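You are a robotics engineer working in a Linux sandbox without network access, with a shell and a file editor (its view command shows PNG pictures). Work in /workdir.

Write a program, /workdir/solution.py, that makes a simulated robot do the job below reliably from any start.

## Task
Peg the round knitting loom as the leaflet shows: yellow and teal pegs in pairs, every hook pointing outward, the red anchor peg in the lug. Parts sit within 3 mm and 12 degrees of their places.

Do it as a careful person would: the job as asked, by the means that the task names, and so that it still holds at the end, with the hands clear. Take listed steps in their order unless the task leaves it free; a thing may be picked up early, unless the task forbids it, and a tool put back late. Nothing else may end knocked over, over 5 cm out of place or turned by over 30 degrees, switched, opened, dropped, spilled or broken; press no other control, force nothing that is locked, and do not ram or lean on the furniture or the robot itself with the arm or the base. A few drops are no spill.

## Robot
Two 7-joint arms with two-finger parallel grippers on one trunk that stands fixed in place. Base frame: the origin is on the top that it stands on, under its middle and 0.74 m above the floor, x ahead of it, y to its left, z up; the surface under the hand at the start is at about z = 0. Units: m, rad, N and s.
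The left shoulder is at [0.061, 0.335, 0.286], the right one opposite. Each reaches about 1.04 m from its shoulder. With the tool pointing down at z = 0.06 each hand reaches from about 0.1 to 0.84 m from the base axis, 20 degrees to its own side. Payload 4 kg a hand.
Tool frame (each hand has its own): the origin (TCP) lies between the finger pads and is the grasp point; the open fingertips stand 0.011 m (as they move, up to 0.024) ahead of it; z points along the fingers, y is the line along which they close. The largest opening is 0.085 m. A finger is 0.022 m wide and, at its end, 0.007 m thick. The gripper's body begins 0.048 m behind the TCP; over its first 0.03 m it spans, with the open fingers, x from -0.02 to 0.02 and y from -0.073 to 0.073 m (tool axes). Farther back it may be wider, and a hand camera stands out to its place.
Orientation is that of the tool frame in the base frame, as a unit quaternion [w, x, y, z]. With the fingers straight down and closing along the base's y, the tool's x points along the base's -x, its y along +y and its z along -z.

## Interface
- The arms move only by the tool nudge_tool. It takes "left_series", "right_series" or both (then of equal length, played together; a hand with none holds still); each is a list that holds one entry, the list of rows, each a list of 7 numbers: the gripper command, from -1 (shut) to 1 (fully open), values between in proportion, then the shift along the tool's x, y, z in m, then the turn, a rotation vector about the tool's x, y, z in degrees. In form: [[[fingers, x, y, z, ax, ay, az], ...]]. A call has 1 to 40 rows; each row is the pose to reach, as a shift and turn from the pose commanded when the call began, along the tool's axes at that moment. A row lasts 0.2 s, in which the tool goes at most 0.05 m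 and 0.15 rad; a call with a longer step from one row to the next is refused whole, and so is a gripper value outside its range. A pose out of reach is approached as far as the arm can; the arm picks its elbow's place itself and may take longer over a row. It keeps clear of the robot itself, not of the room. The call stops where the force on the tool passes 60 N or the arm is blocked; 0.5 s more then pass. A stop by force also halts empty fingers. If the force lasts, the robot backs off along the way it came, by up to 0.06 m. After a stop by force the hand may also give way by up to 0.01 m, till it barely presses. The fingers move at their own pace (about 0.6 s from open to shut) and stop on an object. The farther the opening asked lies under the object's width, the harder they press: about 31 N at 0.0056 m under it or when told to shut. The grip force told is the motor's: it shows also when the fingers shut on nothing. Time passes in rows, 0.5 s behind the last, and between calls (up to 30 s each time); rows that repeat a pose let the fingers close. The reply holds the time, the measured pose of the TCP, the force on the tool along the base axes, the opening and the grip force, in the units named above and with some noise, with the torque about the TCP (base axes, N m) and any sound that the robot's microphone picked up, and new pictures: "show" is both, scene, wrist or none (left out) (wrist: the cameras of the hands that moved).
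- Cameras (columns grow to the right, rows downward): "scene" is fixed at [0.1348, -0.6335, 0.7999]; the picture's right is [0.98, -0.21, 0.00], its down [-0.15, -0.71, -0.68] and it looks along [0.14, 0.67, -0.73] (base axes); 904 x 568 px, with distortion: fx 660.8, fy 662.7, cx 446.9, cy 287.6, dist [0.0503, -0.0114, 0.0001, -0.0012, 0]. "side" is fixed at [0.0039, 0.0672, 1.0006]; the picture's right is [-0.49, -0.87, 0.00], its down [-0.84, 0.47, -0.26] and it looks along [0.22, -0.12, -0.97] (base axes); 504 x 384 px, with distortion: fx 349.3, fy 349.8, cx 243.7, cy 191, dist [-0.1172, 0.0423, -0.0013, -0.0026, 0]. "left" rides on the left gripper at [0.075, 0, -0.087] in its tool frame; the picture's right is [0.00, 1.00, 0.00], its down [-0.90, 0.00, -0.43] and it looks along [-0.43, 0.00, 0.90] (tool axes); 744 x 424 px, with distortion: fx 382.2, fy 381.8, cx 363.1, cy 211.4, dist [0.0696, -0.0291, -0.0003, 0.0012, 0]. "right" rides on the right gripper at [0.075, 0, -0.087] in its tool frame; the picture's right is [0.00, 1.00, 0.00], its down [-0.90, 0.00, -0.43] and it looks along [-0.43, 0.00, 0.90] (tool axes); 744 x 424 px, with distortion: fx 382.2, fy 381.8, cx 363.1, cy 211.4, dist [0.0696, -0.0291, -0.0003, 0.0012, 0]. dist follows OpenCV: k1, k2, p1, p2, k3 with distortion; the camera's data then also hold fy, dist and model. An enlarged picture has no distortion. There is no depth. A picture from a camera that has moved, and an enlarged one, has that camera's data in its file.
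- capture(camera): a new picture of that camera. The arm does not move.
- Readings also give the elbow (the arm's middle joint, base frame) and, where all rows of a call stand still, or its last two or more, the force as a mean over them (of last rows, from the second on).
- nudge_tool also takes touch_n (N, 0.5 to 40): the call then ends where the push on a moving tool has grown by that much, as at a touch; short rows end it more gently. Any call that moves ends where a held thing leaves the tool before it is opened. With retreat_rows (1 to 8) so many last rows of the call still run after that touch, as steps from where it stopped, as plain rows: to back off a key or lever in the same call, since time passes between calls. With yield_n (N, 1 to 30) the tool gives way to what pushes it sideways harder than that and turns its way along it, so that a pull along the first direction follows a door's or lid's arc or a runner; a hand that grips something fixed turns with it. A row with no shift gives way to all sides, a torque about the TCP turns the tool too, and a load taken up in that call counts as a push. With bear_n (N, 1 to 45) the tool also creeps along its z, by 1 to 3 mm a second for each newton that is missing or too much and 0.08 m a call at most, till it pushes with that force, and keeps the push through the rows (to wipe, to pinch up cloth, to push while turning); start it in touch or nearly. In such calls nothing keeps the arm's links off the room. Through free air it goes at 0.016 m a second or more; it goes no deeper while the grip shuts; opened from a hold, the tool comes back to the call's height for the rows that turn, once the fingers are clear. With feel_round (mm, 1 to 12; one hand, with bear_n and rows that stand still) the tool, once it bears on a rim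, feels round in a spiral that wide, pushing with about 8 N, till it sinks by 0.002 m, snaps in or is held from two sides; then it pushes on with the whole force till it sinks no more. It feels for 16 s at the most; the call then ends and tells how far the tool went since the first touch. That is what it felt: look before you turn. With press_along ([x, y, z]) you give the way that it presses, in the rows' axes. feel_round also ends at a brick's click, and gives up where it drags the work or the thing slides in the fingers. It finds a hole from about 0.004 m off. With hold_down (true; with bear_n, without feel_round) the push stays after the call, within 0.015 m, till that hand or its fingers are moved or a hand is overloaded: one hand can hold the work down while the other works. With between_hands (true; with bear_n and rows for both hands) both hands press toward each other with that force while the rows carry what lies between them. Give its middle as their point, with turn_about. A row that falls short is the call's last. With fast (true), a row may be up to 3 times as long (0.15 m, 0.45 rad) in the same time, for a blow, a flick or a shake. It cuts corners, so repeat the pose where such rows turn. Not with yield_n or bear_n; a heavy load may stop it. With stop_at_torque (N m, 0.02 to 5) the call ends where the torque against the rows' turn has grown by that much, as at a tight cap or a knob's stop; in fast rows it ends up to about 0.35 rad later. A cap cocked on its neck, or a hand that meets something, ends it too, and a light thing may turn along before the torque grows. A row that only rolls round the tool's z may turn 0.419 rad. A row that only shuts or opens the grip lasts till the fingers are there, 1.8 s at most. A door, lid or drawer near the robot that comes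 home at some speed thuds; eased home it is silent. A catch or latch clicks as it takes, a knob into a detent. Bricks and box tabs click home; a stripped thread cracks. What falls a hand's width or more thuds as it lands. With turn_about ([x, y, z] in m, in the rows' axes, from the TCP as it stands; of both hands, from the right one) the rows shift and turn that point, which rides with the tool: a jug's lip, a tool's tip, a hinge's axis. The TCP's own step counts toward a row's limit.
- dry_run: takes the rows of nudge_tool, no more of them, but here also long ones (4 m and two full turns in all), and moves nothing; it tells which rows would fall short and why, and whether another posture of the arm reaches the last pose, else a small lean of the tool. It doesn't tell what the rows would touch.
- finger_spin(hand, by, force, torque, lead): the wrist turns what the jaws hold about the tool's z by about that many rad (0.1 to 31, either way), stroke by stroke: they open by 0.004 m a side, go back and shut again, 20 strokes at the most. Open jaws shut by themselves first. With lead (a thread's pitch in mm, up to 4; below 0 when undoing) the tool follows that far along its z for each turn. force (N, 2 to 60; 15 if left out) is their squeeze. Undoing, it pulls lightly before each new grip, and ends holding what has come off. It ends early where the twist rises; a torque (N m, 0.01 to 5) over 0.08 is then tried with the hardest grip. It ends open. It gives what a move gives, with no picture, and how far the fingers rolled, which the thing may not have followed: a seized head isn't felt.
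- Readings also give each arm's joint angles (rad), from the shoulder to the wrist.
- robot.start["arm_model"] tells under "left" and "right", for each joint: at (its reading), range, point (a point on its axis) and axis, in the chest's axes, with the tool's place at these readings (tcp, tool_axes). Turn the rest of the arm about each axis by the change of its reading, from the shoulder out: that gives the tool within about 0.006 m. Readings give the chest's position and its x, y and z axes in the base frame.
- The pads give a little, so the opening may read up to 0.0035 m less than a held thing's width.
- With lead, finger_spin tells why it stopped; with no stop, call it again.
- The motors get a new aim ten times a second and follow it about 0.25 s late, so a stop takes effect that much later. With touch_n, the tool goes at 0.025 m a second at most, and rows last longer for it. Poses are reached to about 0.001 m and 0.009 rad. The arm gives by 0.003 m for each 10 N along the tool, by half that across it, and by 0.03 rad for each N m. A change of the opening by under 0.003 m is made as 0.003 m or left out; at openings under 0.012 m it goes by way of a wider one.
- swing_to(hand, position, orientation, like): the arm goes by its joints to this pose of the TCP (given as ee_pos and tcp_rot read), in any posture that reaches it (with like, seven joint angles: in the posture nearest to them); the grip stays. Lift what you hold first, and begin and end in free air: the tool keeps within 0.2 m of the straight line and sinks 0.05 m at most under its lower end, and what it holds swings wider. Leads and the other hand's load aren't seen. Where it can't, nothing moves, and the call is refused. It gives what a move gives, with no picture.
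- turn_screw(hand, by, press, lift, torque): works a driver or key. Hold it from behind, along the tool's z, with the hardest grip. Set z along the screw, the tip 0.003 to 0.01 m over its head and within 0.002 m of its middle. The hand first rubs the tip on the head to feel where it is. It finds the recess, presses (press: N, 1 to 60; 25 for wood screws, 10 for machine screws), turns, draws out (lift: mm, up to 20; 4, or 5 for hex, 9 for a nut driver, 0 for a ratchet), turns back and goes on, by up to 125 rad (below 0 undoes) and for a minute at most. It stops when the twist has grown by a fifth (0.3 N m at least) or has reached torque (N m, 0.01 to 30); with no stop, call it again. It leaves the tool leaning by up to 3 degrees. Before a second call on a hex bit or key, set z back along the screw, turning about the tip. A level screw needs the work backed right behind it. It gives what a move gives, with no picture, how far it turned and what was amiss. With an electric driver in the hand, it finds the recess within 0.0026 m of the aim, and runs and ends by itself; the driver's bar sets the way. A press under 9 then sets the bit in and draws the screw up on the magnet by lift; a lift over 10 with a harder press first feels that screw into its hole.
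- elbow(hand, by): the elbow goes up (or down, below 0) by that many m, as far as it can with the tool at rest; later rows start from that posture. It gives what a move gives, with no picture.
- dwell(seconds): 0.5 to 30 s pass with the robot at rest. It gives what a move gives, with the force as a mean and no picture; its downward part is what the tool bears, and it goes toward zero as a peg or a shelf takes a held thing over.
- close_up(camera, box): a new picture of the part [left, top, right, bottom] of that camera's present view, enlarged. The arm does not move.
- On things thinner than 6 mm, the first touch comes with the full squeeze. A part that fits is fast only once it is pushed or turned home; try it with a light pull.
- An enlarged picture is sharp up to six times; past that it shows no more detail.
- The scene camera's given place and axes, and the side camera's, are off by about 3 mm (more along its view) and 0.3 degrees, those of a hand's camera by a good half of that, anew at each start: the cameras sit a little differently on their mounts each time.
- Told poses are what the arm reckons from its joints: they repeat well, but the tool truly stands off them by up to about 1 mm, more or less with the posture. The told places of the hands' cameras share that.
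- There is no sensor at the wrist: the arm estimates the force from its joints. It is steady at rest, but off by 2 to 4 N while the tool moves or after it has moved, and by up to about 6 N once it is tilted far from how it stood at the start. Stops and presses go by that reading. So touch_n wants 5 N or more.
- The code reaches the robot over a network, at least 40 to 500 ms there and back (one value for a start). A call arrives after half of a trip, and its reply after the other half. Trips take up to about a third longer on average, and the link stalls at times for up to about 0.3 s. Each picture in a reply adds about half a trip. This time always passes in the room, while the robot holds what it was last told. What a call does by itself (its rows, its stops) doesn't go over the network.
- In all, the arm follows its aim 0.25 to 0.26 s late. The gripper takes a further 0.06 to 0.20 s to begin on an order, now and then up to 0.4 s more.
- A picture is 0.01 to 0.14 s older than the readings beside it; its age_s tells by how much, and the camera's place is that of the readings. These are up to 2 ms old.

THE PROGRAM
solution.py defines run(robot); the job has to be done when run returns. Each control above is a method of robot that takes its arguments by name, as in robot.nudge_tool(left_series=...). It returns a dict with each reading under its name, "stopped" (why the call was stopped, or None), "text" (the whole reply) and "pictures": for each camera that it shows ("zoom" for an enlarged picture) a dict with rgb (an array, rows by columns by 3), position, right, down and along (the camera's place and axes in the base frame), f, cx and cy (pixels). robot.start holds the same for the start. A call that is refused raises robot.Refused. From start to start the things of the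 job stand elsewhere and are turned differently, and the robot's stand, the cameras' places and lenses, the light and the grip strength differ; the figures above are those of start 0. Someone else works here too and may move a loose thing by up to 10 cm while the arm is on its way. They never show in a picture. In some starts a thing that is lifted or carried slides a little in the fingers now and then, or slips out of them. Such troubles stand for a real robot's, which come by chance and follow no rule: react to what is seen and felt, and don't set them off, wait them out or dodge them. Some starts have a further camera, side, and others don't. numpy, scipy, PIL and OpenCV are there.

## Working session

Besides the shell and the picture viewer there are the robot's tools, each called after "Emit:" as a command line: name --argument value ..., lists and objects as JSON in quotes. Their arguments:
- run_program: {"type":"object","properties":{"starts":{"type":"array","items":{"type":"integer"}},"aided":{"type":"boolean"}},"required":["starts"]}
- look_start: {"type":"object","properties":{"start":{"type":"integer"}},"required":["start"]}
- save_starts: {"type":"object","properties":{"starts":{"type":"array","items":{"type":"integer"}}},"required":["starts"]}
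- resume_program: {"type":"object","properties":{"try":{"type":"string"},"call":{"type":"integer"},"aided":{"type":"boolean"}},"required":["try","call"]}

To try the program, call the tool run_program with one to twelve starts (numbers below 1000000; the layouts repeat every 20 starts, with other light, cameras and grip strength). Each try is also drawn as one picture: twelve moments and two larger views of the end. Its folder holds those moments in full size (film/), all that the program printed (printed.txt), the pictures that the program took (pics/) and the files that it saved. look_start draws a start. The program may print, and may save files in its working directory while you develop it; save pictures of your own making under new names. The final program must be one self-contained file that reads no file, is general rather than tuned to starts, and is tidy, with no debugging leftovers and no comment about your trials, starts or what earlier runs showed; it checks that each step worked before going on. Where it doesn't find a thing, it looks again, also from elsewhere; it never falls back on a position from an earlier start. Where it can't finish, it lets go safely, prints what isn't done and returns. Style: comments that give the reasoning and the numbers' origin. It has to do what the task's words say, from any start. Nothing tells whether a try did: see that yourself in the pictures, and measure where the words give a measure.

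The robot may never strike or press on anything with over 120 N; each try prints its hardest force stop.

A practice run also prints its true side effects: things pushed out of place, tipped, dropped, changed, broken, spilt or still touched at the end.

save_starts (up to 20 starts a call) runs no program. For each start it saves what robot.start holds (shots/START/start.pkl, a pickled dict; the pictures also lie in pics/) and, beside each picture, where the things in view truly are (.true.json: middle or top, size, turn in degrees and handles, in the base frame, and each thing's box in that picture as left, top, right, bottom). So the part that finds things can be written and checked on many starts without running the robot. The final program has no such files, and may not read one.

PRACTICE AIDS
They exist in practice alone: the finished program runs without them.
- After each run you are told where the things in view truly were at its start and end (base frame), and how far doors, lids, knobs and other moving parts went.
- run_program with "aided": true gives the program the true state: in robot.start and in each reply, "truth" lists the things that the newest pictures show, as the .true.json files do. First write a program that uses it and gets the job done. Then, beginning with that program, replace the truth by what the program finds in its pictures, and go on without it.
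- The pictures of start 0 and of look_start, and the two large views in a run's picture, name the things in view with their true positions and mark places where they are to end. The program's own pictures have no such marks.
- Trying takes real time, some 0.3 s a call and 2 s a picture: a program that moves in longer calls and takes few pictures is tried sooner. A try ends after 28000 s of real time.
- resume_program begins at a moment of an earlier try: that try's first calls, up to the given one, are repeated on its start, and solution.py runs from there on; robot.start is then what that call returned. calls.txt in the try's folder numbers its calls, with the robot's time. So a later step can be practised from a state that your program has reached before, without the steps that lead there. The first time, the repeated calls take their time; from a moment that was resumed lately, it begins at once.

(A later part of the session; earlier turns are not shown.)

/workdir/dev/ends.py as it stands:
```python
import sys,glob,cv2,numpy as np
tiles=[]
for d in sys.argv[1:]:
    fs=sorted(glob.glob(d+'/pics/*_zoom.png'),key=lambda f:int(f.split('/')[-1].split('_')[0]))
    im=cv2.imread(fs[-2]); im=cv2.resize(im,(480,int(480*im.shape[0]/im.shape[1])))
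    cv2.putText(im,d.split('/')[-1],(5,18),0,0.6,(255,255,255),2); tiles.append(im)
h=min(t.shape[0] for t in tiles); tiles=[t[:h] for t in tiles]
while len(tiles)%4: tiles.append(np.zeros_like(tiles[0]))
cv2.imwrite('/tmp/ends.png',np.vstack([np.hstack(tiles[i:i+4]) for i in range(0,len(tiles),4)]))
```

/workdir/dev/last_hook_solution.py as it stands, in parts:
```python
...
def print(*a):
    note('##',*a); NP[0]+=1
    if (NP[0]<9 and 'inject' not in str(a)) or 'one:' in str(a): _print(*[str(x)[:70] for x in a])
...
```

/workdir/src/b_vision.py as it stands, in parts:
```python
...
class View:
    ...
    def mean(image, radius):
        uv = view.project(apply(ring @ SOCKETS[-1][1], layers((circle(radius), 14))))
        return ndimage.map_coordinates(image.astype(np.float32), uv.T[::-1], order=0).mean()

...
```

Emit:
save_starts --starts '[220,221,222,223,224,225,226,227,228,229,230,231,232,233,234,235,236,237,238,239]'

```text
shots/220: start.pkl, pics/000_scene.true.json, pics/000_right.true.json, pics/000_left.true.json, pics/000_side.true.json
shots/221: start.pkl, pics/000_scene.true.json, pics/000_right.true.json, pics/000_left.true.json, pics/000_side.true.json
shots/222: start.pkl, pics/000_scene.true.json, pics/000_right.true.json, pics/000_left.true.json, pics/000_side.true.json
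shots/223: start.pkl, pics/000_scene.true.json, pics/000_right.true.json, pics/000_left.true.json, pics/000_side.true.json
shots/224: start.pkl, pics/000_scene.true.json, pics/000_right.true.json, pics/000_left.true.json, pics/000_side.true.json
shots/225: start.pkl, pics/000_scene.true.json, pics/000_right.true.json, pics/000_left.true.json, pics/000_side.true.json
shots/226: start.pkl, pics/000_scene.true.json, pics/000_right.true.json, pics/000_left.true.json, pics/000_side.true.json
shots/227: start.pkl, pics/000_scene.true.json, pics/000_right.true.json, pics/000_left.true.json, pics/000_side.true.json
shots/228: start.pkl, pics/000_scene.true.json, pics/000_right.true.json, pics/000_left.true.json, pics/000_side.true.json
shots/229: start.pkl, pics/000_scene.true.json, pics/000_right.true.json, pics/000_left.true.json, pics/000_side.true.json
shots/230: start.pkl, pics/000_scene.true.json, pics/000_right.true.json, pics/000_left.true.json, pics/000_side.true.json
shots/231: start.pkl, pics/000_scene.true.json, pics/000_right.true.json, pics/000_left.true.json, pics/000_side.true.json
shots/232: start.pkl, pics/000_scene.true.json, pics/000_right.true.json, pics/000_left.true.json, pics/000_side.true.json
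shots/233: start.pkl, pics/000_scene.true.json, pics/000_right.true.json, pics/000_left.true.json, pics/000_side.true.json
shots/234: start.pkl, pics/000_scene.true.json, pics/000_right.true.json, pics/000_left.true.json, pics/000_side.true.json
shots/235: start.pkl, pics/000_scene.true.json, pics/000_right.true.json, pics/000_left.true.json, pics/000_side.true.json
shots/236: start.pkl, pics/000_scene.true.json, pics/000_right.true.json, pics/000_left.true.json, pics/000_side.true.json
shots/237: start.pkl, pics/000_scene.true.json, pics/000_right.true.json, pics/000_left.true.json, pics/000_side.true.json
shots/238: start.pkl, pics/000_scene.true.json, pics/000_right.true.json, pics/000_left.true.json, pics/000_side.true.json
shots/239: start.pkl, pics/000_scene.true.json, pics/000_right.true.json, pics/000_left.true.json, pics/000_side.true.json
```

Emit:
save_starts --starts '[240,241,242,243,244,245,246,247,248,249,250,251,252,253,254,255,256,257,258,259]'

```text
shots/240: start.pkl, pics/000_scene.true.json, pics/000_right.true.json, pics/000_left.true.json, pics/000_side.true.json
shots/241: start.pkl, pics/000_scene.true.json, pics/000_right.true.json, pics/000_left.true.json, pics/000_side.true.json
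shots/242: start.pkl, pics/000_scene.true.json, pics/000_right.true.json, pics/000_left.true.json, pics/000_side.true.json
shots/243: start.pkl, pics/000_scene.true.json, pics/000_right.true.json, pics/000_left.true.json, pics/000_side.true.json
shots/244: start.pkl, pics/000_scene.true.json, pics/000_right.true.json, pics/000_left.true.json, pics/000_side.true.json
shots/245: start.pkl, pics/000_scene.true.json, pics/000_right.true.json, pics/000_left.true.json, pics/000_side.true.json
shots/246: start.pkl, pics/000_scene.true.json, pics/000_right.true.json, pics/000_left.true.json, pics/000_side.true.json
shots/247: start.pkl, pics/000_scene.true.json, pics/000_right.true.json, pics/000_left.true.json, pics/000_side.true.json
shots/248: start.pkl, pics/000_scene.true.json, pics/000_right.true.json, pics/000_left.true.json, pics/000_side.true.json
shots/249: start.pkl, pics/000_scene.true.json, pics/000_right.true.json, pics/000_left.true.json, pics/000_side.true.json
shots/250: start.pkl, pics/000_scene.true.json, pics/000_right.true.json, pics/000_left.true.json, pics/000_side.true.json
shots/251: start.pkl, pics/000_scene.true.json, pics/000_right.true.json, pics/000_left.true.json, pics/000_side.true.json
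shots/252: start.pkl, pics/000_scene.true.json, pics/000_right.true.json, pics/000_left.true.json, pics/000_side.true.json
shots/253: start.pkl, pics/000_scene.true.json, pics/000_right.true.json, pics/000_left.true.json, pics/000_side.true.json
shots/254: start.pkl, pics/000_scene.true.json, pics/000_right.true.json, pics/000_left.true.json, pics/000_side.true.json
shots/255: start.pkl, pics/000_scene.true.json, pics/000_right.true.json, pics/000_left.true.json, pics/000_side.true.json
shots/256: start.pkl, pics/000_scene.true.json, pics/000_right.true.json, pics/000_left.true.json, pics/000_side.true.json
shots/257: start.pkl, pics/000_scene.true.json, pics/000_right.true.json, pics/000_left.true.json, pics/000_side.true.json
shots/258: start.pkl, pics/000_scene.true.json, pics/000_right.true.json, pics/000_left.true.json, pics/000_side.true.json
shots/259: start.pkl, pics/000_scene.true.json, pics/000_right.true.json, pics/000_left.true.json, pics/000_side.true.json
```

Emit:
save_starts --starts '[260,261,262,263,264,265,266,267,268,269,270,271,272,273,274,275,276,277,278,279]'

```text
shots/260: start.pkl, pics/000_scene.true.json, pics/000_right.true.json, pics/000_left.true.json, pics/000_side.true.json
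shots/261: start.pkl, pics/000_scene.true.json, pics/000_right.true.json, pics/000_left.true.json, pics/000_side.true.json
shots/262: start.pkl, pics/000_scene.true.json, pics/000_right.true.json, pics/000_left.true.json, pics/000_side.true.json
shots/263: start.pkl, pics/000_scene.true.json, pics/000_right.true.json, pics/000_left.true.json, pics/000_side.true.json
shots/264: start.pkl, pics/000_scene.true.json, pics/000_right.true.json, pics/000_left.true.json, pics/000_side.true.json
shots/265: start.pkl, pics/000_scene.true.json, pics/000_right.true.json, pics/000_left.true.json, pics/000_side.true.json
shots/266: start.pkl, pics/000_scene.true.json, pics/000_right.true.json, pics/000_left.true.json, pics/000_side.true.json
shots/267: start.pkl, pics/000_scene.true.json, pics/000_right.true.json, pics/000_left.true.json, pics/000_side.true.json
shots/268: start.pkl, pics/000_scene.true.json, pics/000_right.true.json, pics/000_left.true.json, pics/000_side.true.json
shots/269: start.pkl, pics/000_scene.true.json, pics/000_right.true.json, pics/000_left.true.json, pics/000_side.true.json
shots/270: start.pkl, pics/000_scene.true.json, pics/000_right.true.json, pics/000_left.true.json, pics/000_side.true.json
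shots/271: start.pkl, pics/000_scene.true.json, pics/000_right.true.json, pics/000_left.true.json, pics/000_side.true.json
shots/272: start.pkl, pics/000_scene.true.json, pics/000_right.true.json, pics/000_left.true.json, pics/000_side.true.json
shots/273: start.pkl, pics/000_scene.true.json, pics/000_right.true.json, pics/000_left.true.json, pics/000_side.true.json
shots/274: start.pkl, pics/000_scene.true.json, pics/000_right.true.json, pics/000_left.true.json, pics/000_side.true.json
shots/275: start.pkl, pics/000_scene.true.json, pics/000_right.true.json, pics/000_left.true.json, pics/000_side.true.json
shots/276: start.pkl, pics/000_scene.true.json, pics/000_right.true.json, pics/000_left.true.json, pics/000_side.true.json
shots/277: start.pkl, pics/000_scene.true.json, pics/000_right.true.json, pics/000_left.true.json, pics/000_side.true.json
shots/278: start.pkl, pics/000_scene.true.json, pics/000_right.true.json, pics/000_left.true.json, pics/000_side.true.json
shots/279: start.pkl, pics/000_scene.true.json, pics/000_right.true.json, pics/000_left.true.json, pics/000_side.true.json
```

```bash
cd /workdir && python3 - <<'E'
import cv2,numpy as np
tiles=[]
for s in range(200,280):
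    im=cv2.resize(cv2.imread(f'shots/{s}/pics/000_scene.png')[60:500,200:750],(190,152),interpolation=cv2.INTER_AREA); cv2.putText(im,str(s),(3,14),0,0.5,(0,0,255),2); tiles.append(im)
cv2.imwrite('/tmp/s.png',np.vstack([np.hstack(tiles[i:i+10]) for i in range(0,len(tiles),10)]))
R=[]
for s in range(200,280):
    for h in('left','right'):
        im=cv2.imread(f'shots/{s}/pics/000_{h}.png').astype(np.float32)/255
        hsv=cv2.cvtColor(cv2.GaussianBlur(im,(0,0),2),cv2.COLOR_BGR2HSV); m=(abs(hsv[...,0]-215)<35)&(hsv[...,1]>.03)
        g=im.mean(2); noise=np.median(abs(g-cv2.GaussianBlur(g,(0,0),1.5)))
        R.append((s,h,(im.min(2)>.9).mean(),np.median(hsv[...,1][m]) if m.sum()>3000 else np.nan,np.median(hsv[...,0][m]) if m.sum()>3000 else np.nan,np.median(hsv[...,2][m]) if m.sum()>3000 else np.nan,noise))
for k,n in enumerate(['white','matsat','mathue','matval','noise'],2):
    o=sorted([r for r in R if r[k]==r[k]],key=lambda r:r[k]); f=lambda r:'%d%s %.3f'%(r[0],r[1][0],r[k])
    print(n,[f(r) for r in o[:4]],[f(r) for r in o[-5:]])
E
```

```text
white ['200l 0.000', '201l 0.000', '202r 0.000', '203r 0.000'] ['238l 0.124', '246l 0.129', '216l 0.129', '248l 0.146', '258r 0.179']
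matsat ['274l 0.087', '257l 0.092', '254l 0.094', '276r 0.103'] ['278l 0.380', '213r 0.382', '209l 0.383', '246r 0.387', '230l 0.410']
mathue ['253l 203.783', '225r 205.814', '253r 206.072', '264r 206.909'] ['214l 223.180', '276r 226.089', '237r 228.759', '274l 233.263', '226l 234.204']
matval ['259r 0.459', '255l 0.466', '259l 0.472', '251l 0.489'] ['263l 0.789', '248l 0.794', '258r 0.795', '271l 0.809', '246l 0.907']
noise ['259l 0.002', '271l 0.002', '224r 0.002', '258l 0.002'] ['218l 0.007', '206r 0.007', '242r 0.007', '212l 0.007', '257l 0.007']
```

View /tmp/s.png

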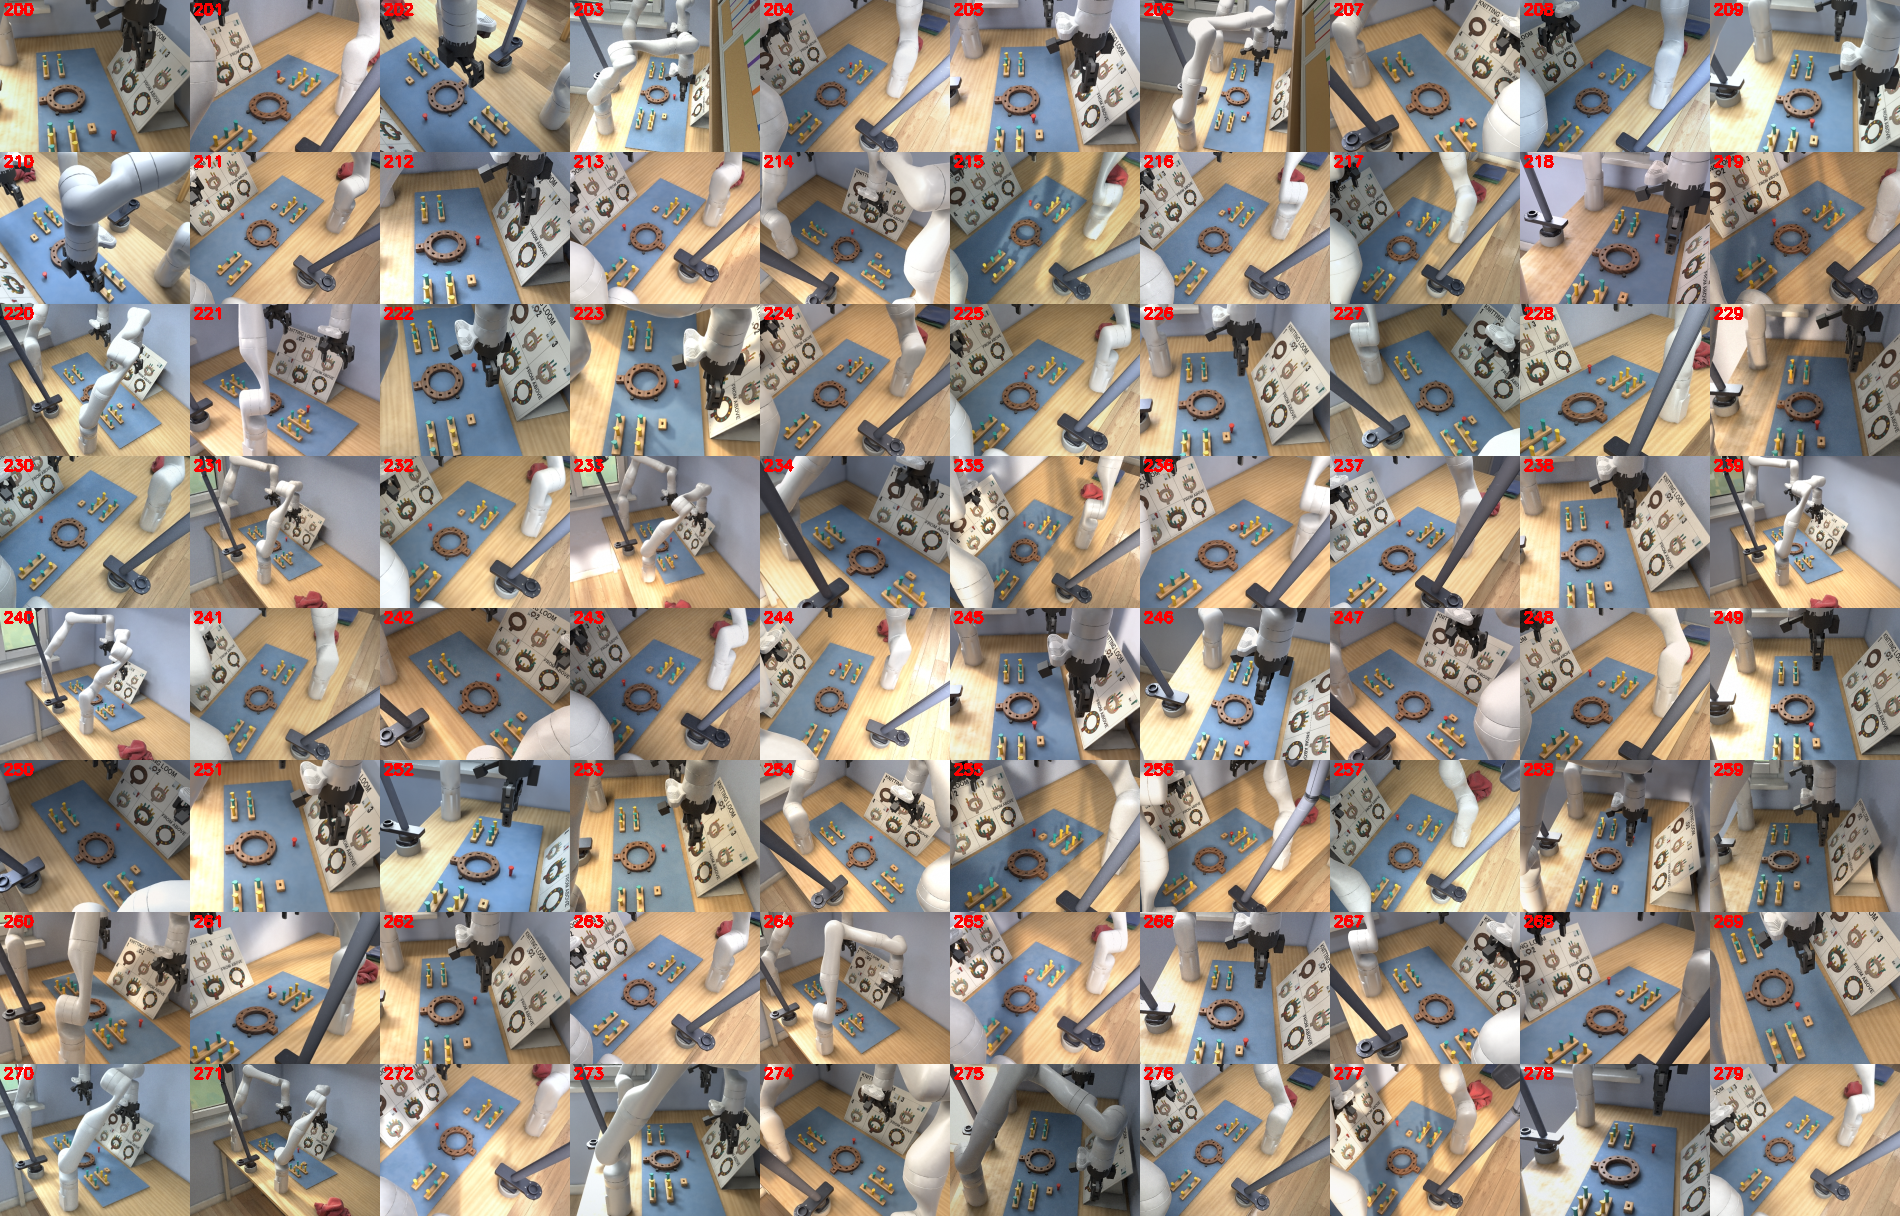

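Emit:
run_program --starts '[215,235,255,260,265,272,277,226,246,257,258,274]'

```text
start 215: the program ran to its end; ended at 600 s after 314 calls; force stops 0; side effects: none; picture: runs/033_start215/film.png
truly, at the start (base frame, m): loom peg middle [0.24, -0.3, 0.042], turned -90.0 degrees; loom peg middle [0.24, 0.095, 0.042], turned -90.0 degrees; loom peg middle [0.31, 0.095, 0.042], turned -90.0 degrees; loom peg middle [0.31, -0.255, 0.042], turned -90.0 degrees; loom peg middle [0.31, 0.185, 0.042], turned -90.0 degrees; loom peg middle [0.31, -0.3, 0.042], turned -90.0 degrees; loom peg middle [0.24, 0.14, 0.042], turned -90.0 degrees; loom peg middle [0.24, -0.255, 0.042], turned -90.0 degrees; loom peg middle [0.31, -0.345, 0.042], turned -90.0 degrees; loom peg middle [0.24, 0.185, 0.042], turned -90.0 degrees; loom peg middle [0.24, -0.345, 0.042], turned -90.0 degrees; loom peg middle [0.31, 0.14, 0.042], turned -90.0 degrees; anchor peg middle [0.421, -0.237, 0.03], turned -152.0 degrees; knitting loom leaflet middle [0.635, -0.08, 0.133], turned -90.0 degrees; loom project board middle [0.357, -0.08, 0.014], turned -90.0 degrees; loom ring middle [0.298, -0.08, 0.02], turned -90.0 degrees
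truly, at the end (base frame, m): loom peg middle [0.248, -0.097, 0.046], turned -73.0 degrees; loom peg middle [0.329, -0.016, 0.046], turned 165.0 degrees; loom peg middle [0.359, -0.033, 0.046], turned 134.0 degrees; loom peg middle [0.329, -0.144, 0.046], turned 15.0 degrees; loom peg middle [0.295, -0.016, 0.046], turned -164.0 degrees; loom peg middle [0.266, -0.127, 0.046], turned -45.0 degrees; loom peg middle [0.265, -0.033, 0.046], turned -135.0 degrees; loom peg middle [0.295, -0.144, 0.046], turned -15.0 degrees; loom peg middle [0.359, -0.127, 0.046], turned 45.0 degrees; loom peg middle [0.376, -0.097, 0.046], turned 77.0 degrees; loom peg middle [0.248, -0.063, 0.046], turned -105.0 degrees; loom peg middle [0.376, -0.063, 0.046], turned 105.0 degrees; anchor peg middle [0.22, -0.08, 0.038], turned 91.0 degrees; red jumper middle [0.183, -0.749, 0.028], its own corners (two of the hem, then the upper outer ends) [[0.192, -0.656, 0.005], [0.236, -0.861, 0.002], [0.173, -0.77, 0.001], [0.161, -0.757, 0.001]], the middle of its top edge [0.255, -0.773, 0.002], 15% lying open
Done: all 13 pegs are seen in their sockets.

start 235: the program ran to its end; ended at 487 s after 313 calls; force stops 0; side effects: none; picture: runs/033_start235/film.png
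truly, at the start (base frame, m): loom peg middle [0.24, -0.3, 0.042], turned -90.0 degrees; loom peg middle [0.24, 0.095, 0.042], turned -90.0 degrees; loom peg middle [0.31, 0.095, 0.042], turned -90.0 degrees; loom peg middle [0.31, -0.255, 0.042], turned -90.0 degrees; loom peg middle [0.31, 0.185, 0.042], turned -90.0 degrees; loom peg middle [0.31, -0.3, 0.042], turned -90.0 degrees; loom peg middle [0.24, 0.14, 0.042], turned -90.0 degrees; loom peg middle [0.24, -0.255, 0.042], turned -90.0 degrees; loom peg middle [0.31, -0.345, 0.042], turned -90.0 degrees; loom peg middle [0.24, 0.185, 0.042], turned -90.0 degrees; loom peg middle [0.24, -0.345, 0.042], turned -90.0 degrees; loom peg middle [0.31, 0.14, 0.042], turned -90.0 degrees; anchor peg middle [0.421, -0.237, 0.03], turned -152.0 degrees; knitting loom leaflet middle [0.635, -0.08, 0.133], turned -90.0 degrees; red jumper middle [0.183, -0.749, 0.028], its own corners (two of the hem, then the upper outer ends) [[0.192, -0.656, 0.005], [0.236, -0.861, 0.002], [0.173, -0.77, 0.001], [0.161, -0.757, 0.001]], the middle of its top edge [0.255, -0.773, 0.002], 15% lying open; loom project board middle [0.357, -0.08, 0.014], turned -90.0 degrees
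truly, at the end (base frame, m): loom peg middle [0.248, -0.097, 0.046], turned -75.0 degrees; loom peg middle [0.295, -0.016, 0.046], turned -165.0 degrees; loom peg middle [0.359, -0.033, 0.046], turned 135.0 degrees; loom peg middle [0.248, -0.063, 0.046], turned -105.0 degrees; loom peg middle [0.329, -0.016, 0.046], turned 164.0 degrees; loom peg middle [0.265, -0.127, 0.046], turned -45.0 degrees; loom peg middle [0.376, -0.063, 0.046], turned 105.0 degrees; loom peg middle [0.329, -0.144, 0.046], turned 16.0 degrees; loom peg middle [0.359, -0.126, 0.046], turned 45.0 degrees; loom peg middle [0.376, -0.097, 0.046], turned 75.0 degrees; loom peg middle [0.295, -0.144, 0.046], turned -12.0 degrees; loom peg middle [0.265, -0.033, 0.046], turned -134.0 degrees; anchor peg middle [0.22, -0.08, 0.038], turned 90.0 degrees; red jumper middle [0.183, -0.749, 0.028], its own corners (two of the hem, then the upper outer ends) [[0.192, -0.656, 0.005], [0.236, -0.861, 0.002], [0.173, -0.77, 0.001], [0.161, -0.757, 0.001]], the middle of its top edge [0.255, -0.773, 0.002], 15% lying open
Done: all 13 pegs are seen in their sockets.

start 255: the program ran to its end; ended at 529 s after 337 calls; force stops 0; side effects: none; picture: runs/033_start255/film.png
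truly, at the start (base frame, m): loom peg middle [0.24, -0.3, 0.042], turned -90.0 degrees; loom peg middle [0.24, 0.095, 0.042], turned -90.0 degrees; loom peg middle [0.31, 0.095, 0.042], turned -90.0 degrees; loom peg middle [0.31, -0.255, 0.042], turned -90.0 degrees; loom peg middle [0.31, 0.185, 0.042], turned -90.0 degrees; loom peg middle [0.31, -0.3, 0.042], turned -90.0 degrees; loom peg middle [0.24, 0.14, 0.042], turned -90.0 degrees; loom peg middle [0.24, -0.255, 0.042], turned -90.0 degrees; loom peg middle [0.31, -0.345, 0.042], turned -90.0 degrees; loom peg middle [0.24, 0.185, 0.042], turned -90.0 degrees; loom peg middle [0.24, -0.345, 0.042], turned -90.0 degrees; loom peg middle [0.31, 0.14, 0.042], turned -90.0 degrees; anchor peg middle [0.421, -0.237, 0.03], turned -152.0 degrees; knitting loom leaflet middle [0.635, -0.08, 0.133], turned -90.0 degrees; loom project board middle [0.357, -0.08, 0.014], turned -90.0 degrees; loom ring middle [0.298, -0.08, 0.02], turned -90.0 degrees
truly, at the end (base frame, m): loom peg middle [0.359, -0.127, 0.046], turned 44.0 degrees; loom peg middle [0.329, -0.016, 0.046], turned 165.0 degrees; loom peg middle [0.359, -0.033, 0.046], turned 135.0 degrees; loom peg middle [0.329, -0.144, 0.046], turned 14.0 degrees; loom peg middle [0.295, -0.016, 0.046], turned -165.0 degrees; loom peg middle [0.265, -0.127, 0.046], turned -45.0 degrees; loom peg middle [0.265, -0.033, 0.046], turned -135.0 degrees; loom peg middle [0.295, -0.144, 0.046], turned -15.0 degrees; loom peg middle [0.248, -0.097, 0.046], turned -76.0 degrees; loom peg middle [0.376, -0.097, 0.046], turned 75.0 degrees; loom peg middle [0.248, -0.063, 0.046], turned -104.0 degrees; loom peg middle [0.376, -0.063, 0.046], turned 105.0 degrees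; anchor peg middle [0.22, -0.08, 0.038], turned -90.0 degrees; red jumper middle [0.183, -0.749, 0.028], its own corners (two of the hem, then the upper outer ends) [[0.192, -0.656, 0.005], [0.236, -0.861, 0.002], [0.173, -0.77, 0.001], [0.161, -0.757, 0.001]], the middle of its top edge [0.255, -0.773, 0.002], 15% lying open
Setback: the red peg has shifted too far in the fingers
Done: all 13 pegs are seen in their sockets.

start 260: the program ran to its end; ended at 609 s after 346 calls; force stops 0; side effects: none; picture: runs/033_start260/film.png
truly, at the start (base frame, m): loom peg middle [0.24, -0.25, 0.042], turned -90.0 degrees; loom peg middle [0.24, 0.145, 0.042], turned -90.0 degrees; loom peg middle [0.31, 0.145, 0.042], turned -90.0 degrees; loom peg middle [0.31, -0.205, 0.042], turned -90.0 degrees; loom peg middle [0.31, 0.235, 0.042], turned -90.0 degrees; loom peg middle [0.31, -0.25, 0.042], turned -90.0 degrees; loom peg middle [0.24, 0.19, 0.042], turned -90.0 degrees; loom peg middle [0.24, -0.205, 0.042], turned -90.0 degrees; loom peg middle [0.31, -0.295, 0.042], turned -90.0 degrees; loom peg middle [0.24, 0.235, 0.042], turned -90.0 degrees; loom peg middle [0.24, -0.295, 0.042], turned -90.0 degrees; loom peg middle [0.31, 0.19, 0.042], turned -90.0 degrees; anchor peg middle [0.443, -0.259, 0.03], turned 86.0 degrees; knitting loom leaflet middle [0.635, -0.03, 0.133], turned -90.0 degrees; loom project board middle [0.357, -0.03, 0.014], turned -90.0 degrees; loom ring middle [0.298, -0.03, 0.02], turned -90.0 degrees
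truly, at the end (base frame, m): loom peg middle [0.265, -0.077, 0.046], turned -45.0 degrees; loom peg middle [0.376, -0.047, 0.046], turned 77.0 degrees; loom peg middle [0.376, -0.013, 0.046], turned 105.0 degrees; loom peg middle [0.248, -0.013, 0.046], turned -105.0 degrees; loom peg middle [0.295, 0.034, 0.046], turned -161.0 degrees; loom peg middle [0.248, -0.047, 0.046], turned -75.0 degrees; loom peg middle [0.359, 0.017, 0.046], turned 136.0 degrees; loom peg middle [0.295, -0.094, 0.046], turned -15.0 degrees; loom peg middle [0.359, -0.076, 0.046], turned 45.0 degrees; loom peg middle [0.329, 0.034, 0.046], turned 166.0 degrees; loom peg middle [0.329, -0.094, 0.046], turned 15.0 degrees; loom peg middle [0.265, 0.017, 0.046], turned -135.0 degrees; anchor peg middle [0.22, -0.03, 0.038], turned -91.0 degrees; red jumper middle [0.183, -0.699, 0.028], its own corners (two of the hem, then the upper outer ends) [[0.192, -0.606, 0.005], [0.236, -0.811, 0.002], [0.173, -0.72, 0.001], [0.161, -0.707, 0.001]], the middle of its top edge [0.255, -0.723, 0.002], 15% lying open
Setback: stopped in row 18 (left hand): the held thing left the tool; the commanded pose is now the measured one
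Done: all 13 pegs are seen in their sockets.

start 265: the program ran to its end; ended at 521 s after 313 calls; force stops 0; side effects: none; picture: runs/033_start265/film.png
truly, at the start (base frame, m): loom peg middle [0.24, -0.25, 0.042], turned -90.0 degrees; loom peg middle [0.24, 0.145, 0.042], turned -90.0 degrees; loom peg middle [0.31, 0.145, 0.042], turned -90.0 degrees; loom peg middle [0.31, -0.205, 0.042], turned -90.0 degrees; loom peg middle [0.31, 0.235, 0.042], turned -90.0 degrees; loom peg middle [0.31, -0.25, 0.042], turned -90.0 degrees; loom peg middle [0.24, 0.19, 0.042], turned -90.0 degrees; loom peg middle [0.24, -0.205, 0.042], turned -90.0 degrees; loom peg middle [0.31, -0.295, 0.042], turned -90.0 degrees; loom peg middle [0.24, 0.235, 0.042], turned -90.0 degrees; loom peg middle [0.24, -0.295, 0.042], turned -90.0 degrees; loom peg middle [0.31, 0.19, 0.042], turned -90.0 degrees; anchor peg middle [0.363, -0.141, 0.03], turned -97.0 degrees; knitting loom leaflet middle [0.635, -0.03, 0.133], turned -90.0 degrees; loom project board middle [0.357, -0.03, 0.014], turned -90.0 degrees; loom ring middle [0.298, -0.03, 0.02], turned -90.0 degrees
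truly, at the end (base frame, m): loom peg middle [0.248, -0.047, 0.046], turned -75.0 degrees; loom peg middle [0.376, -0.047, 0.046], turned 77.0 degrees; loom peg middle [0.376, -0.013, 0.046], turned 105.0 degrees; loom peg middle [0.248, -0.013, 0.046], turned -105.0 degrees; loom peg middle [0.329, 0.034, 0.046], turned 166.0 degrees; loom peg middle [0.359, -0.076, 0.046], turned 45.0 degrees; loom peg middle [0.265, 0.017, 0.046], turned -135.0 degrees; loom peg middle [0.329, -0.094, 0.046], turned 15.0 degrees; loom peg middle [0.265, -0.077, 0.046], turned -45.0 degrees; loom peg middle [0.295, 0.034, 0.046], turned -164.0 degrees; loom peg middle [0.295, -0.094, 0.046], turned -15.0 degrees; loom peg middle [0.359, 0.017, 0.046], turned 135.0 degrees; anchor peg middle [0.22, -0.03, 0.038], turned -89.0 degrees; red jumper middle [0.183, -0.699, 0.028], its own corners (two of the hem, then the upper outer ends) [[0.192, -0.606, 0.005], [0.236, -0.811, 0.002], [0.173, -0.72, 0.001], [0.161, -0.707, 0.001]], the middle of its top edge [0.255, -0.723, 0.002], 15% lying open
Done: all 13 pegs are seen in their sockets.

start 272: the program ran to its end; ended at 559 s after 315 calls; force stops 0; side effects: none; picture: runs/033_start272/film.png
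truly, at the start (base frame, m): loom peg middle [0.24, -0.25, 0.042], turned -90.0 degrees; loom peg middle [0.24, 0.145, 0.042], turned -90.0 degrees; loom peg middle [0.31, 0.145, 0.042], turned -90.0 degrees; loom peg middle [0.31, -0.205, 0.042], turned -90.0 degrees; loom peg middle [0.31, 0.235, 0.042], turned -90.0 degrees; loom peg middle [0.31, -0.25, 0.042], turned -90.0 degrees; loom peg middle [0.24, 0.19, 0.042], turned -90.0 degrees; loom peg middle [0.24, -0.205, 0.042], turned -90.0 degrees; loom peg middle [0.31, -0.295, 0.042], turned -90.0 degrees; loom peg middle [0.24, 0.235, 0.042], turned -90.0 degrees; loom peg middle [0.24, -0.295, 0.042], turned -90.0 degrees; loom peg middle [0.31, 0.19, 0.042], turned -90.0 degrees; anchor peg middle [0.434, -0.034, 0.03], turned 6.0 degrees; knitting loom leaflet middle [0.635, -0.03, 0.133], turned -90.0 degrees; loom project board middle [0.357, -0.03, 0.014], turned -90.0 degrees; loom ring middle [0.298, -0.03, 0.02], turned -90.0 degrees
truly, at the end (base frame, m): loom peg middle [0.248, -0.047, 0.046], turned -75.0 degrees; loom peg middle [0.376, -0.047, 0.046], turned 75.0 degrees; loom peg middle [0.265, 0.017, 0.046], turned -135.0 degrees; loom peg middle [0.329, -0.094, 0.046], turned 15.0 degrees; loom peg middle [0.329, 0.034, 0.046], turned 166.0 degrees; loom peg middle [0.359, -0.076, 0.046], turned 45.0 degrees; loom peg middle [0.359, 0.017, 0.046], turned 135.0 degrees; loom peg middle [0.295, -0.094, 0.046], turned -15.0 degrees; loom peg middle [0.265, -0.077, 0.046], turned -45.0 degrees; loom peg middle [0.295, 0.034, 0.046], turned -163.0 degrees; loom peg middle [0.248, -0.013, 0.046], turned -103.0 degrees; loom peg middle [0.376, -0.013, 0.046], turned 105.0 degrees; anchor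 peg middle [0.22, -0.03, 0.038], turned 91.0 degrees; red jumper middle [0.183, -0.699, 0.028], its own corners (two of the hem, then the upper outer ends) [[0.192, -0.606, 0.005], [0.236, -0.811, 0.002], [0.173, -0.72, 0.001], [0.161, -0.707, 0.001]], the middle of its top edge [0.255, -0.723, 0.002], 15% lying open
Done: all 13 pegs are seen in their sockets.

start 277: the program ran to its end; ended at 657 s after 342 calls; force stops 0; side effects: none; picture: runs/033_start277/film.png
truly, at the start (base frame, m): loom peg middle [0.19, -0.3, 0.042], turned -90.0 degrees; loom peg middle [0.19, 0.095, 0.042], turned -90.0 degrees; loom peg middle [0.26, 0.095, 0.042], turned -90.0 degrees; loom peg middle [0.26, -0.255, 0.042], turned -90.0 degrees; loom peg middle [0.26, 0.185, 0.042], turned -90.0 degrees; loom peg middle [0.26, -0.3, 0.042], turned -90.0 degrees; loom peg middle [0.19, 0.14, 0.042], turned -90.0 degrees; loom peg middle [0.19, -0.255, 0.042], turned -90.0 degrees; loom peg middle [0.26, -0.345, 0.042], turned -90.0 degrees; loom peg middle [0.19, 0.185, 0.042], turned -90.0 degrees; loom peg middle [0.19, -0.345, 0.042], turned -90.0 degrees; loom peg middle [0.26, 0.14, 0.042], turned -90.0 degrees; anchor peg middle [0.424, -0.271, 0.03], turned 146.0 degrees; knitting loom leaflet middle [0.583, -0.095, 0.133], turned -90.0 degrees; loom project board middle [0.307, -0.08, 0.014], turned -90.0 degrees; loom ring middle [0.248, -0.08, 0.02], turned -90.0 degrees
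truly, at the end (base frame, m): loom peg middle [0.309, -0.127, 0.046], turned 46.0 degrees; loom peg middle [0.326, -0.097, 0.046], turned 77.0 degrees; loom peg middle [0.309, -0.033, 0.046], turned 135.0 degrees; loom peg middle [0.279, -0.144, 0.046], turned 16.0 degrees; loom peg middle [0.279, -0.016, 0.046], turned 165.0 degrees; loom peg middle [0.198, -0.097, 0.046], turned -75.0 degrees; loom peg middle [0.326, -0.063, 0.046], turned 105.0 degrees; loom peg middle [0.198, -0.063, 0.046], turned -104.0 degrees; loom peg middle [0.215, -0.127, 0.046], turned -45.0 degrees; loom peg middle [0.245, -0.016, 0.046], turned -165.0 degrees; loom peg middle [0.245, -0.144, 0.046], turned -15.0 degrees; loom peg middle [0.215, -0.033, 0.046], turned -134.0 degrees; anchor peg middle [0.17, -0.08, 0.038], turned -91.0 degrees; red jumper middle [0.133, -0.749, 0.028], its own corners (two of the hem, then the upper outer ends) [[0.142, -0.656, 0.005], [0.185, -0.861, 0.002], [0.122, -0.77, 0.001], [0.11, -0.757, 0.001]], the middle of its top edge [0.205, -0.774, 0.002], 15% lying open
Done: all 13 pegs are seen in their sockets.

start 226: the program ran to its end; ended at 535 s after 330 calls; force stops 0; side effects: none; picture: runs/033_start226/film.png
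truly, at the start (base frame, m): loom peg middle [0.19, -0.15, 0.042], turned -90.0 degrees; loom peg middle [0.19, 0.245, 0.042], turned -90.0 degrees; loom peg middle [0.26, 0.245, 0.042], turned -90.0 degrees; loom peg middle [0.26, -0.105, 0.042], turned -90.0 degrees; loom peg middle [0.26, 0.335, 0.042], turned -90.0 degrees; loom peg middle [0.26, -0.15, 0.042], turned -90.0 degrees; loom peg middle [0.19, 0.29, 0.042], turned -90.0 degrees; loom peg middle [0.19, -0.105, 0.042], turned -90.0 degrees; loom peg middle [0.26, -0.195, 0.042], turned -90.0 degrees; loom peg middle [0.19, 0.335, 0.042], turned -90.0 degrees; loom peg middle [0.19, -0.195, 0.042], turned -90.0 degrees; loom peg middle [0.26, 0.29, 0.042], turned -90.0 degrees; anchor peg middle [0.353, -0.077, 0.03], turned 84.0 degrees; knitting loom leaflet middle [0.585, 0.07, 0.133], turned -90.0 degrees; loom project board middle [0.307, 0.07, 0.014], turned -90.0 degrees; loom ring middle [0.248, 0.07, 0.02], turned -90.0 degrees
truly, at the end (base frame, m): loom peg middle [0.309, 0.023, 0.046], turned 46.0 degrees; loom peg middle [0.245, 0.134, 0.046], turned -165.0 degrees; loom peg middle [0.198, 0.087, 0.046], turned -104.0 degrees; loom peg middle [0.245, 0.006, 0.046], turned -15.0 degrees; loom peg middle [0.198, 0.053, 0.046], turned -75.0 degrees; loom peg middle [0.326, 0.053, 0.046], turned 75.0 degrees; loom peg middle [0.309, 0.117, 0.046], turned 135.0 degrees; loom peg middle [0.279, 0.006, 0.046], turned 15.0 degrees; loom peg middle [0.215, 0.023, 0.046], turned -46.0 degrees; loom peg middle [0.279, 0.134, 0.046], turned 165.0 degrees; loom peg middle [0.326, 0.087, 0.046], turned 105.0 degrees; loom peg middle [0.215, 0.117, 0.046], turned -135.0 degrees; anchor peg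 middle [0.17, 0.07, 0.038], turned -90.0 degrees; red jumper middle [0.133, -0.599, 0.028], its own corners (two of the hem, then the upper outer ends) [[0.142, -0.506, 0.005], [0.185, -0.711, 0.002], [0.122, -0.62, 0.001], [0.11, -0.607, 0.001]], the middle of its top edge [0.205, -0.624, 0.002], 15% lying open
Setback: stopped in row 12 (right hand): the held thing left the tool; the commanded pose is now the measured one
Done: all 13 pegs are seen in their sockets.

start 246: the program ran to its end; ended at 527 s after 320 calls; force stops 0; side effects: none; picture: runs/033_start246/film.png
truly, at the start (base frame, m): loom peg middle [0.19, -0.15, 0.042], turned -90.0 degrees; loom peg middle [0.19, 0.245, 0.042], turned -90.0 degrees; loom peg middle [0.26, 0.245, 0.042], turned -90.0 degrees; loom peg middle [0.26, -0.105, 0.042], turned -90.0 degrees; loom peg middle [0.26, 0.335, 0.042], turned -90.0 degrees; loom peg middle [0.26, -0.15, 0.042], turned -90.0 degrees; loom peg middle [0.19, 0.29, 0.042], turned -90.0 degrees; loom peg middle [0.19, -0.105, 0.042], turned -90.0 degrees; loom peg middle [0.26, -0.195, 0.042], turned -90.0 degrees; loom peg middle [0.19, 0.335, 0.042], turned -90.0 degrees; loom peg middle [0.19, -0.195, 0.042], turned -90.0 degrees; loom peg middle [0.26, 0.29, 0.042], turned -90.0 degrees; anchor peg middle [0.353, -0.077, 0.03], turned 84.0 degrees; knitting loom leaflet middle [0.585, 0.07, 0.133], turned -90.0 degrees; loom project board middle [0.307, 0.07, 0.014], turned -90.0 degrees; loom ring middle [0.248, 0.07, 0.02], turned -90.0 degrees
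truly, at the end (base frame, m): loom peg middle [0.309, 0.023, 0.046], turned 45.0 degrees; loom peg middle [0.198, 0.053, 0.046], turned -76.0 degrees; loom peg middle [0.198, 0.087, 0.046], turned -105.0 degrees; loom peg middle [0.326, 0.087, 0.046], turned 105.0 degrees; loom peg middle [0.279, 0.134, 0.046], turned 165.0 degrees; loom peg middle [0.215, 0.023, 0.046], turned -45.0 degrees; loom peg middle [0.215, 0.117, 0.046], turned -135.0 degrees; loom peg middle [0.279, 0.006, 0.046], turned 15.0 degrees; loom peg middle [0.326, 0.053, 0.046], turned 75.0 degrees; loom peg middle [0.245, 0.134, 0.046], turned -164.0 degrees; loom peg middle [0.245, 0.006, 0.046], turned -17.0 degrees; loom peg middle [0.309, 0.117, 0.046], turned 135.0 degrees; anchor peg middle [0.17, 0.07, 0.038], turned -89.0 degrees; red jumper middle [0.133, -0.599, 0.028], its own corners (two of the hem, then the upper outer ends) [[0.142, -0.506, 0.005], [0.186, -0.711, 0.002], [0.123, -0.62, 0.001], [0.111, -0.607, 0.001]], the middle of its top edge [0.205, -0.624, 0.002], 15% lying open
Done: all 13 pegs are seen in their sockets.

start 257: the program ran to its end; ended at 476 s after 314 calls; force stops 0; side effects: none; picture: runs/033_start257/film.png
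truly, at the start (base frame, m): loom peg middle [0.19, -0.3, 0.042], turned -90.0 degrees; loom peg middle [0.19, 0.095, 0.042], turned -90.0 degrees; loom peg middle [0.26, 0.095, 0.042], turned -90.0 degrees; loom peg middle [0.26, -0.255, 0.042], turned -90.0 degrees; loom peg middle [0.26, 0.185, 0.042], turned -90.0 degrees; loom peg middle [0.26, -0.3, 0.042], turned -90.0 degrees; loom peg middle [0.19, 0.14, 0.042], turned -90.0 degrees; loom peg middle [0.19, -0.255, 0.042], turned -90.0 degrees; loom peg middle [0.26, -0.345, 0.042], turned -90.0 degrees; loom peg middle [0.19, 0.185, 0.042], turned -90.0 degrees; loom peg middle [0.19, -0.345, 0.042], turned -90.0 degrees; loom peg middle [0.26, 0.14, 0.042], turned -90.0 degrees; anchor peg middle [0.424, -0.271, 0.03], turned 146.0 degrees; knitting loom leaflet middle [0.583, -0.095, 0.133], turned -90.0 degrees; loom project board middle [0.307, -0.08, 0.014], turned -90.0 degrees; loom ring middle [0.248, -0.08, 0.02], turned -90.0 degrees
truly, at the end (base frame, m): loom peg middle [0.198, -0.097, 0.046], turned -75.0 degrees; loom peg middle [0.245, -0.016, 0.046], turned -164.0 degrees; loom peg middle [0.326, -0.063, 0.046], turned 105.0 degrees; loom peg middle [0.245, -0.144, 0.046], turned -15.0 degrees; loom peg middle [0.279, -0.016, 0.046], turned 164.0 degrees; loom peg middle [0.216, -0.127, 0.046], turned -45.0 degrees; loom peg middle [0.215, -0.033, 0.046], turned -135.0 degrees; loom peg middle [0.198, -0.063, 0.046], turned -104.0 degrees; loom peg middle [0.309, -0.127, 0.046], turned 46.0 degrees; loom peg middle [0.326, -0.097, 0.046], turned 76.0 degrees; loom peg middle [0.279, -0.144, 0.046], turned 15.0 degrees; loom peg middle [0.309, -0.033, 0.046], turned 134.0 degrees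; anchor peg middle [0.17, -0.08, 0.038], turned -89.0 degrees; red jumper middle [0.133, -0.749, 0.028], its own corners (two of the hem, then the upper outer ends) [[0.142, -0.656, 0.005], [0.186, -0.861, 0.002], [0.123, -0.77, 0.001], [0.111, -0.757, 0.001]], the middle of its top edge [0.205, -0.774, 0.002], 15% lying open
Done: all 13 pegs are seen in their sockets.

start 258: the program ran to its end; ended at 532 s after 318 calls; force stops 0; side effects: none; picture: runs/033_start258/film.png
truly, at the start (base frame, m): loom peg middle [0.24, -0.25, 0.042], turned -90.0 degrees; loom peg middle [0.24, 0.145, 0.042], turned -90.0 degrees; loom peg middle [0.31, 0.145, 0.042], turned -90.0 degrees; loom peg middle [0.31, -0.205, 0.042], turned -90.0 degrees; loom peg middle [0.31, 0.235, 0.042], turned -90.0 degrees; loom peg middle [0.31, -0.25, 0.042], turned -90.0 degrees; loom peg middle [0.24, 0.19, 0.042], turned -90.0 degrees; loom peg middle [0.24, -0.205, 0.042], turned -90.0 degrees; loom peg middle [0.31, -0.295, 0.042], turned -90.0 degrees; loom peg middle [0.24, 0.235, 0.042], turned -90.0 degrees; loom peg middle [0.24, -0.295, 0.042], turned -90.0 degrees; loom peg middle [0.31, 0.19, 0.042], turned -90.0 degrees; anchor peg middle [0.425, 0.128, 0.03], turned -136.0 degrees; knitting loom leaflet middle [0.635, -0.03, 0.133], turned -90.0 degrees; loom project board middle [0.357, -0.03, 0.014], turned -90.0 degrees; loom ring middle [0.298, -0.03, 0.02], turned -90.0 degrees
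truly, at the end (base frame, m): loom peg middle [0.359, -0.077, 0.046], turned 45.0 degrees; loom peg middle [0.329, 0.034, 0.046], turned 165.0 degrees; loom peg middle [0.359, 0.017, 0.046], turned 135.0 degrees; loom peg middle [0.248, -0.013, 0.046], turned -105.0 degrees; loom peg middle [0.376, -0.047, 0.046], turned 75.0 degrees; loom peg middle [0.265, -0.077, 0.046], turned -45.0 degrees; loom peg middle [0.376, -0.013, 0.046], turned 105.0 degrees; loom peg middle [0.329, -0.094, 0.046], turned 15.0 degrees; loom peg middle [0.248, -0.047, 0.046], turned -75.0 degrees; loom peg middle [0.295, 0.034, 0.046], turned -163.0 degrees; loom peg middle [0.295, -0.094, 0.046], turned -15.0 degrees; loom peg middle [0.265, 0.017, 0.046], turned -135.0 degrees; anchor peg middle [0.22, -0.03, 0.038], turned -90.0 degrees; red jumper middle [0.183, -0.699, 0.028], its own corners (two of the hem, then the upper outer ends) [[0.192, -0.606, 0.005], [0.235, -0.811, 0.002], [0.172, -0.72, 0.001], [0.16, -0.707, 0.001]], the middle of its top edge [0.255, -0.724, 0.002], 15% lying open
Done: all 13 pegs are seen in their sockets.

start 274: the program ran to its end; ended at 580 s after 312 calls; force stops 0; side effects: none; picture: runs/033_start274/film.png
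truly, at the start (base frame, m): loom peg middle [0.19, -0.15, 0.042], turned -90.0 degrees; loom peg middle [0.19, 0.245, 0.042], turned -90.0 degrees; loom peg middle [0.26, 0.245, 0.042], turned -90.0 degrees; loom peg middle [0.26, -0.105, 0.042], turned -90.0 degrees; loom peg middle [0.26, 0.335, 0.042], turned -90.0 degrees; loom peg middle [0.26, -0.15, 0.042], turned -90.0 degrees; loom peg middle [0.19, 0.29, 0.042], turned -90.0 degrees; loom peg middle [0.19, -0.105, 0.042], turned -90.0 degrees; loom peg middle [0.26, -0.195, 0.042], turned -90.0 degrees; loom peg middle [0.19, 0.335, 0.042], turned -90.0 degrees; loom peg middle [0.19, -0.195, 0.042], turned -90.0 degrees; loom peg middle [0.26, 0.29, 0.042], turned -90.0 degrees; anchor peg middle [0.372, 0.106, 0.03], turned -165.0 degrees; knitting loom leaflet middle [0.585, 0.07, 0.133], turned -90.0 degrees; loom project board middle [0.307, 0.07, 0.014], turned -90.0 degrees; loom ring middle [0.248, 0.07, 0.02], turned -90.0 degrees
truly, at the end (base frame, m): loom peg middle [0.215, 0.023, 0.046], turned -46.0 degrees; loom peg middle [0.279, 0.134, 0.046], turned 165.0 degrees; loom peg middle [0.215, 0.117, 0.046], turned -135.0 degrees; loom peg middle [0.245, 0.006, 0.046], turned -16.0 degrees; loom peg middle [0.245, 0.134, 0.046], turned -164.0 degrees; loom peg middle [0.326, 0.053, 0.046], turned 75.0 degrees; loom peg middle [0.309, 0.117, 0.046], turned 135.0 degrees; loom peg middle [0.279, 0.006, 0.046], turned 15.0 degrees; loom peg middle [0.309, 0.023, 0.046], turned 45.0 degrees; loom peg middle [0.198, 0.053, 0.046], turned -75.0 degrees; loom peg middle [0.326, 0.087, 0.046], turned 104.0 degrees; loom peg middle [0.198, 0.087, 0.046], turned -104.0 degrees; anchor peg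 middle [0.17, 0.07, 0.038], turned -92.0 degrees; red jumper middle [0.133, -0.599, 0.028], its own corners (two of the hem, then the upper outer ends) [[0.142, -0.506, 0.005], [0.185, -0.711, 0.002], [0.122, -0.62, 0.001], [0.11, -0.607, 0.001]], the middle of its top edge [0.205, -0.624, 0.002], 15% lying open
Done: all 13 pegs are seen in their sockets.
```

```bash
cd /workdir && python3 dev/ends.py runs/033_start* && python3 - <<'E'
import cv2
im=cv2.imread('/tmp/ends.png'); cv2.imwrite('/tmp/ends.png',cv2.resize(im,None,fx=.8,fy=.8,interpolation=cv2.INTER_AREA))
import re
for s in (255,277,246,258,226,260):
    L=[l.split() for l in open(f'runs/033_start{s}/calls.txt')]
    t=''.join({'swing_to':'S','close_up':'c','nudge_tool':'n'}[l[-1]] for l in L)
    print(s,re.sub(r'nS+ncnnnn+cncnnnncnncn',' P',t))
E
cmp solution.py dev/final_v1.py && echo same
```

```text
255 SScScSScScSScScScScScSScScScScScSScScSc P P P P P P P P P P P PnSncnnnncncncnnnncnncn PnScScScS
277 SScScSScScSScScScSScScScScScSScScScScScScScScScScSScScScScScSScScSc P P P P P P P P P P P P PnScScScS
246 SScScSScScSScScScScScSScScScScScSScScScScScSc P P P P P P P P P P P P PnScScScS
258 SScScSScScSScScScScScSScScScScScScScScScScSc P P P P P P P P P P P P PnScScScS
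226 SScScSScScSScScScScScSScScScScScSScScSc P P P P P P P P P P P PnSncnnnnnScScScSc PnScScScS
260 SScScSScScSScScScScScSScScScScScSScScSc P P PnSSncnnnnnScScScScnSncnnnnSnSncnnnnnScnncncnnnncnncn P P P P P P P P PnScScScS
same
```

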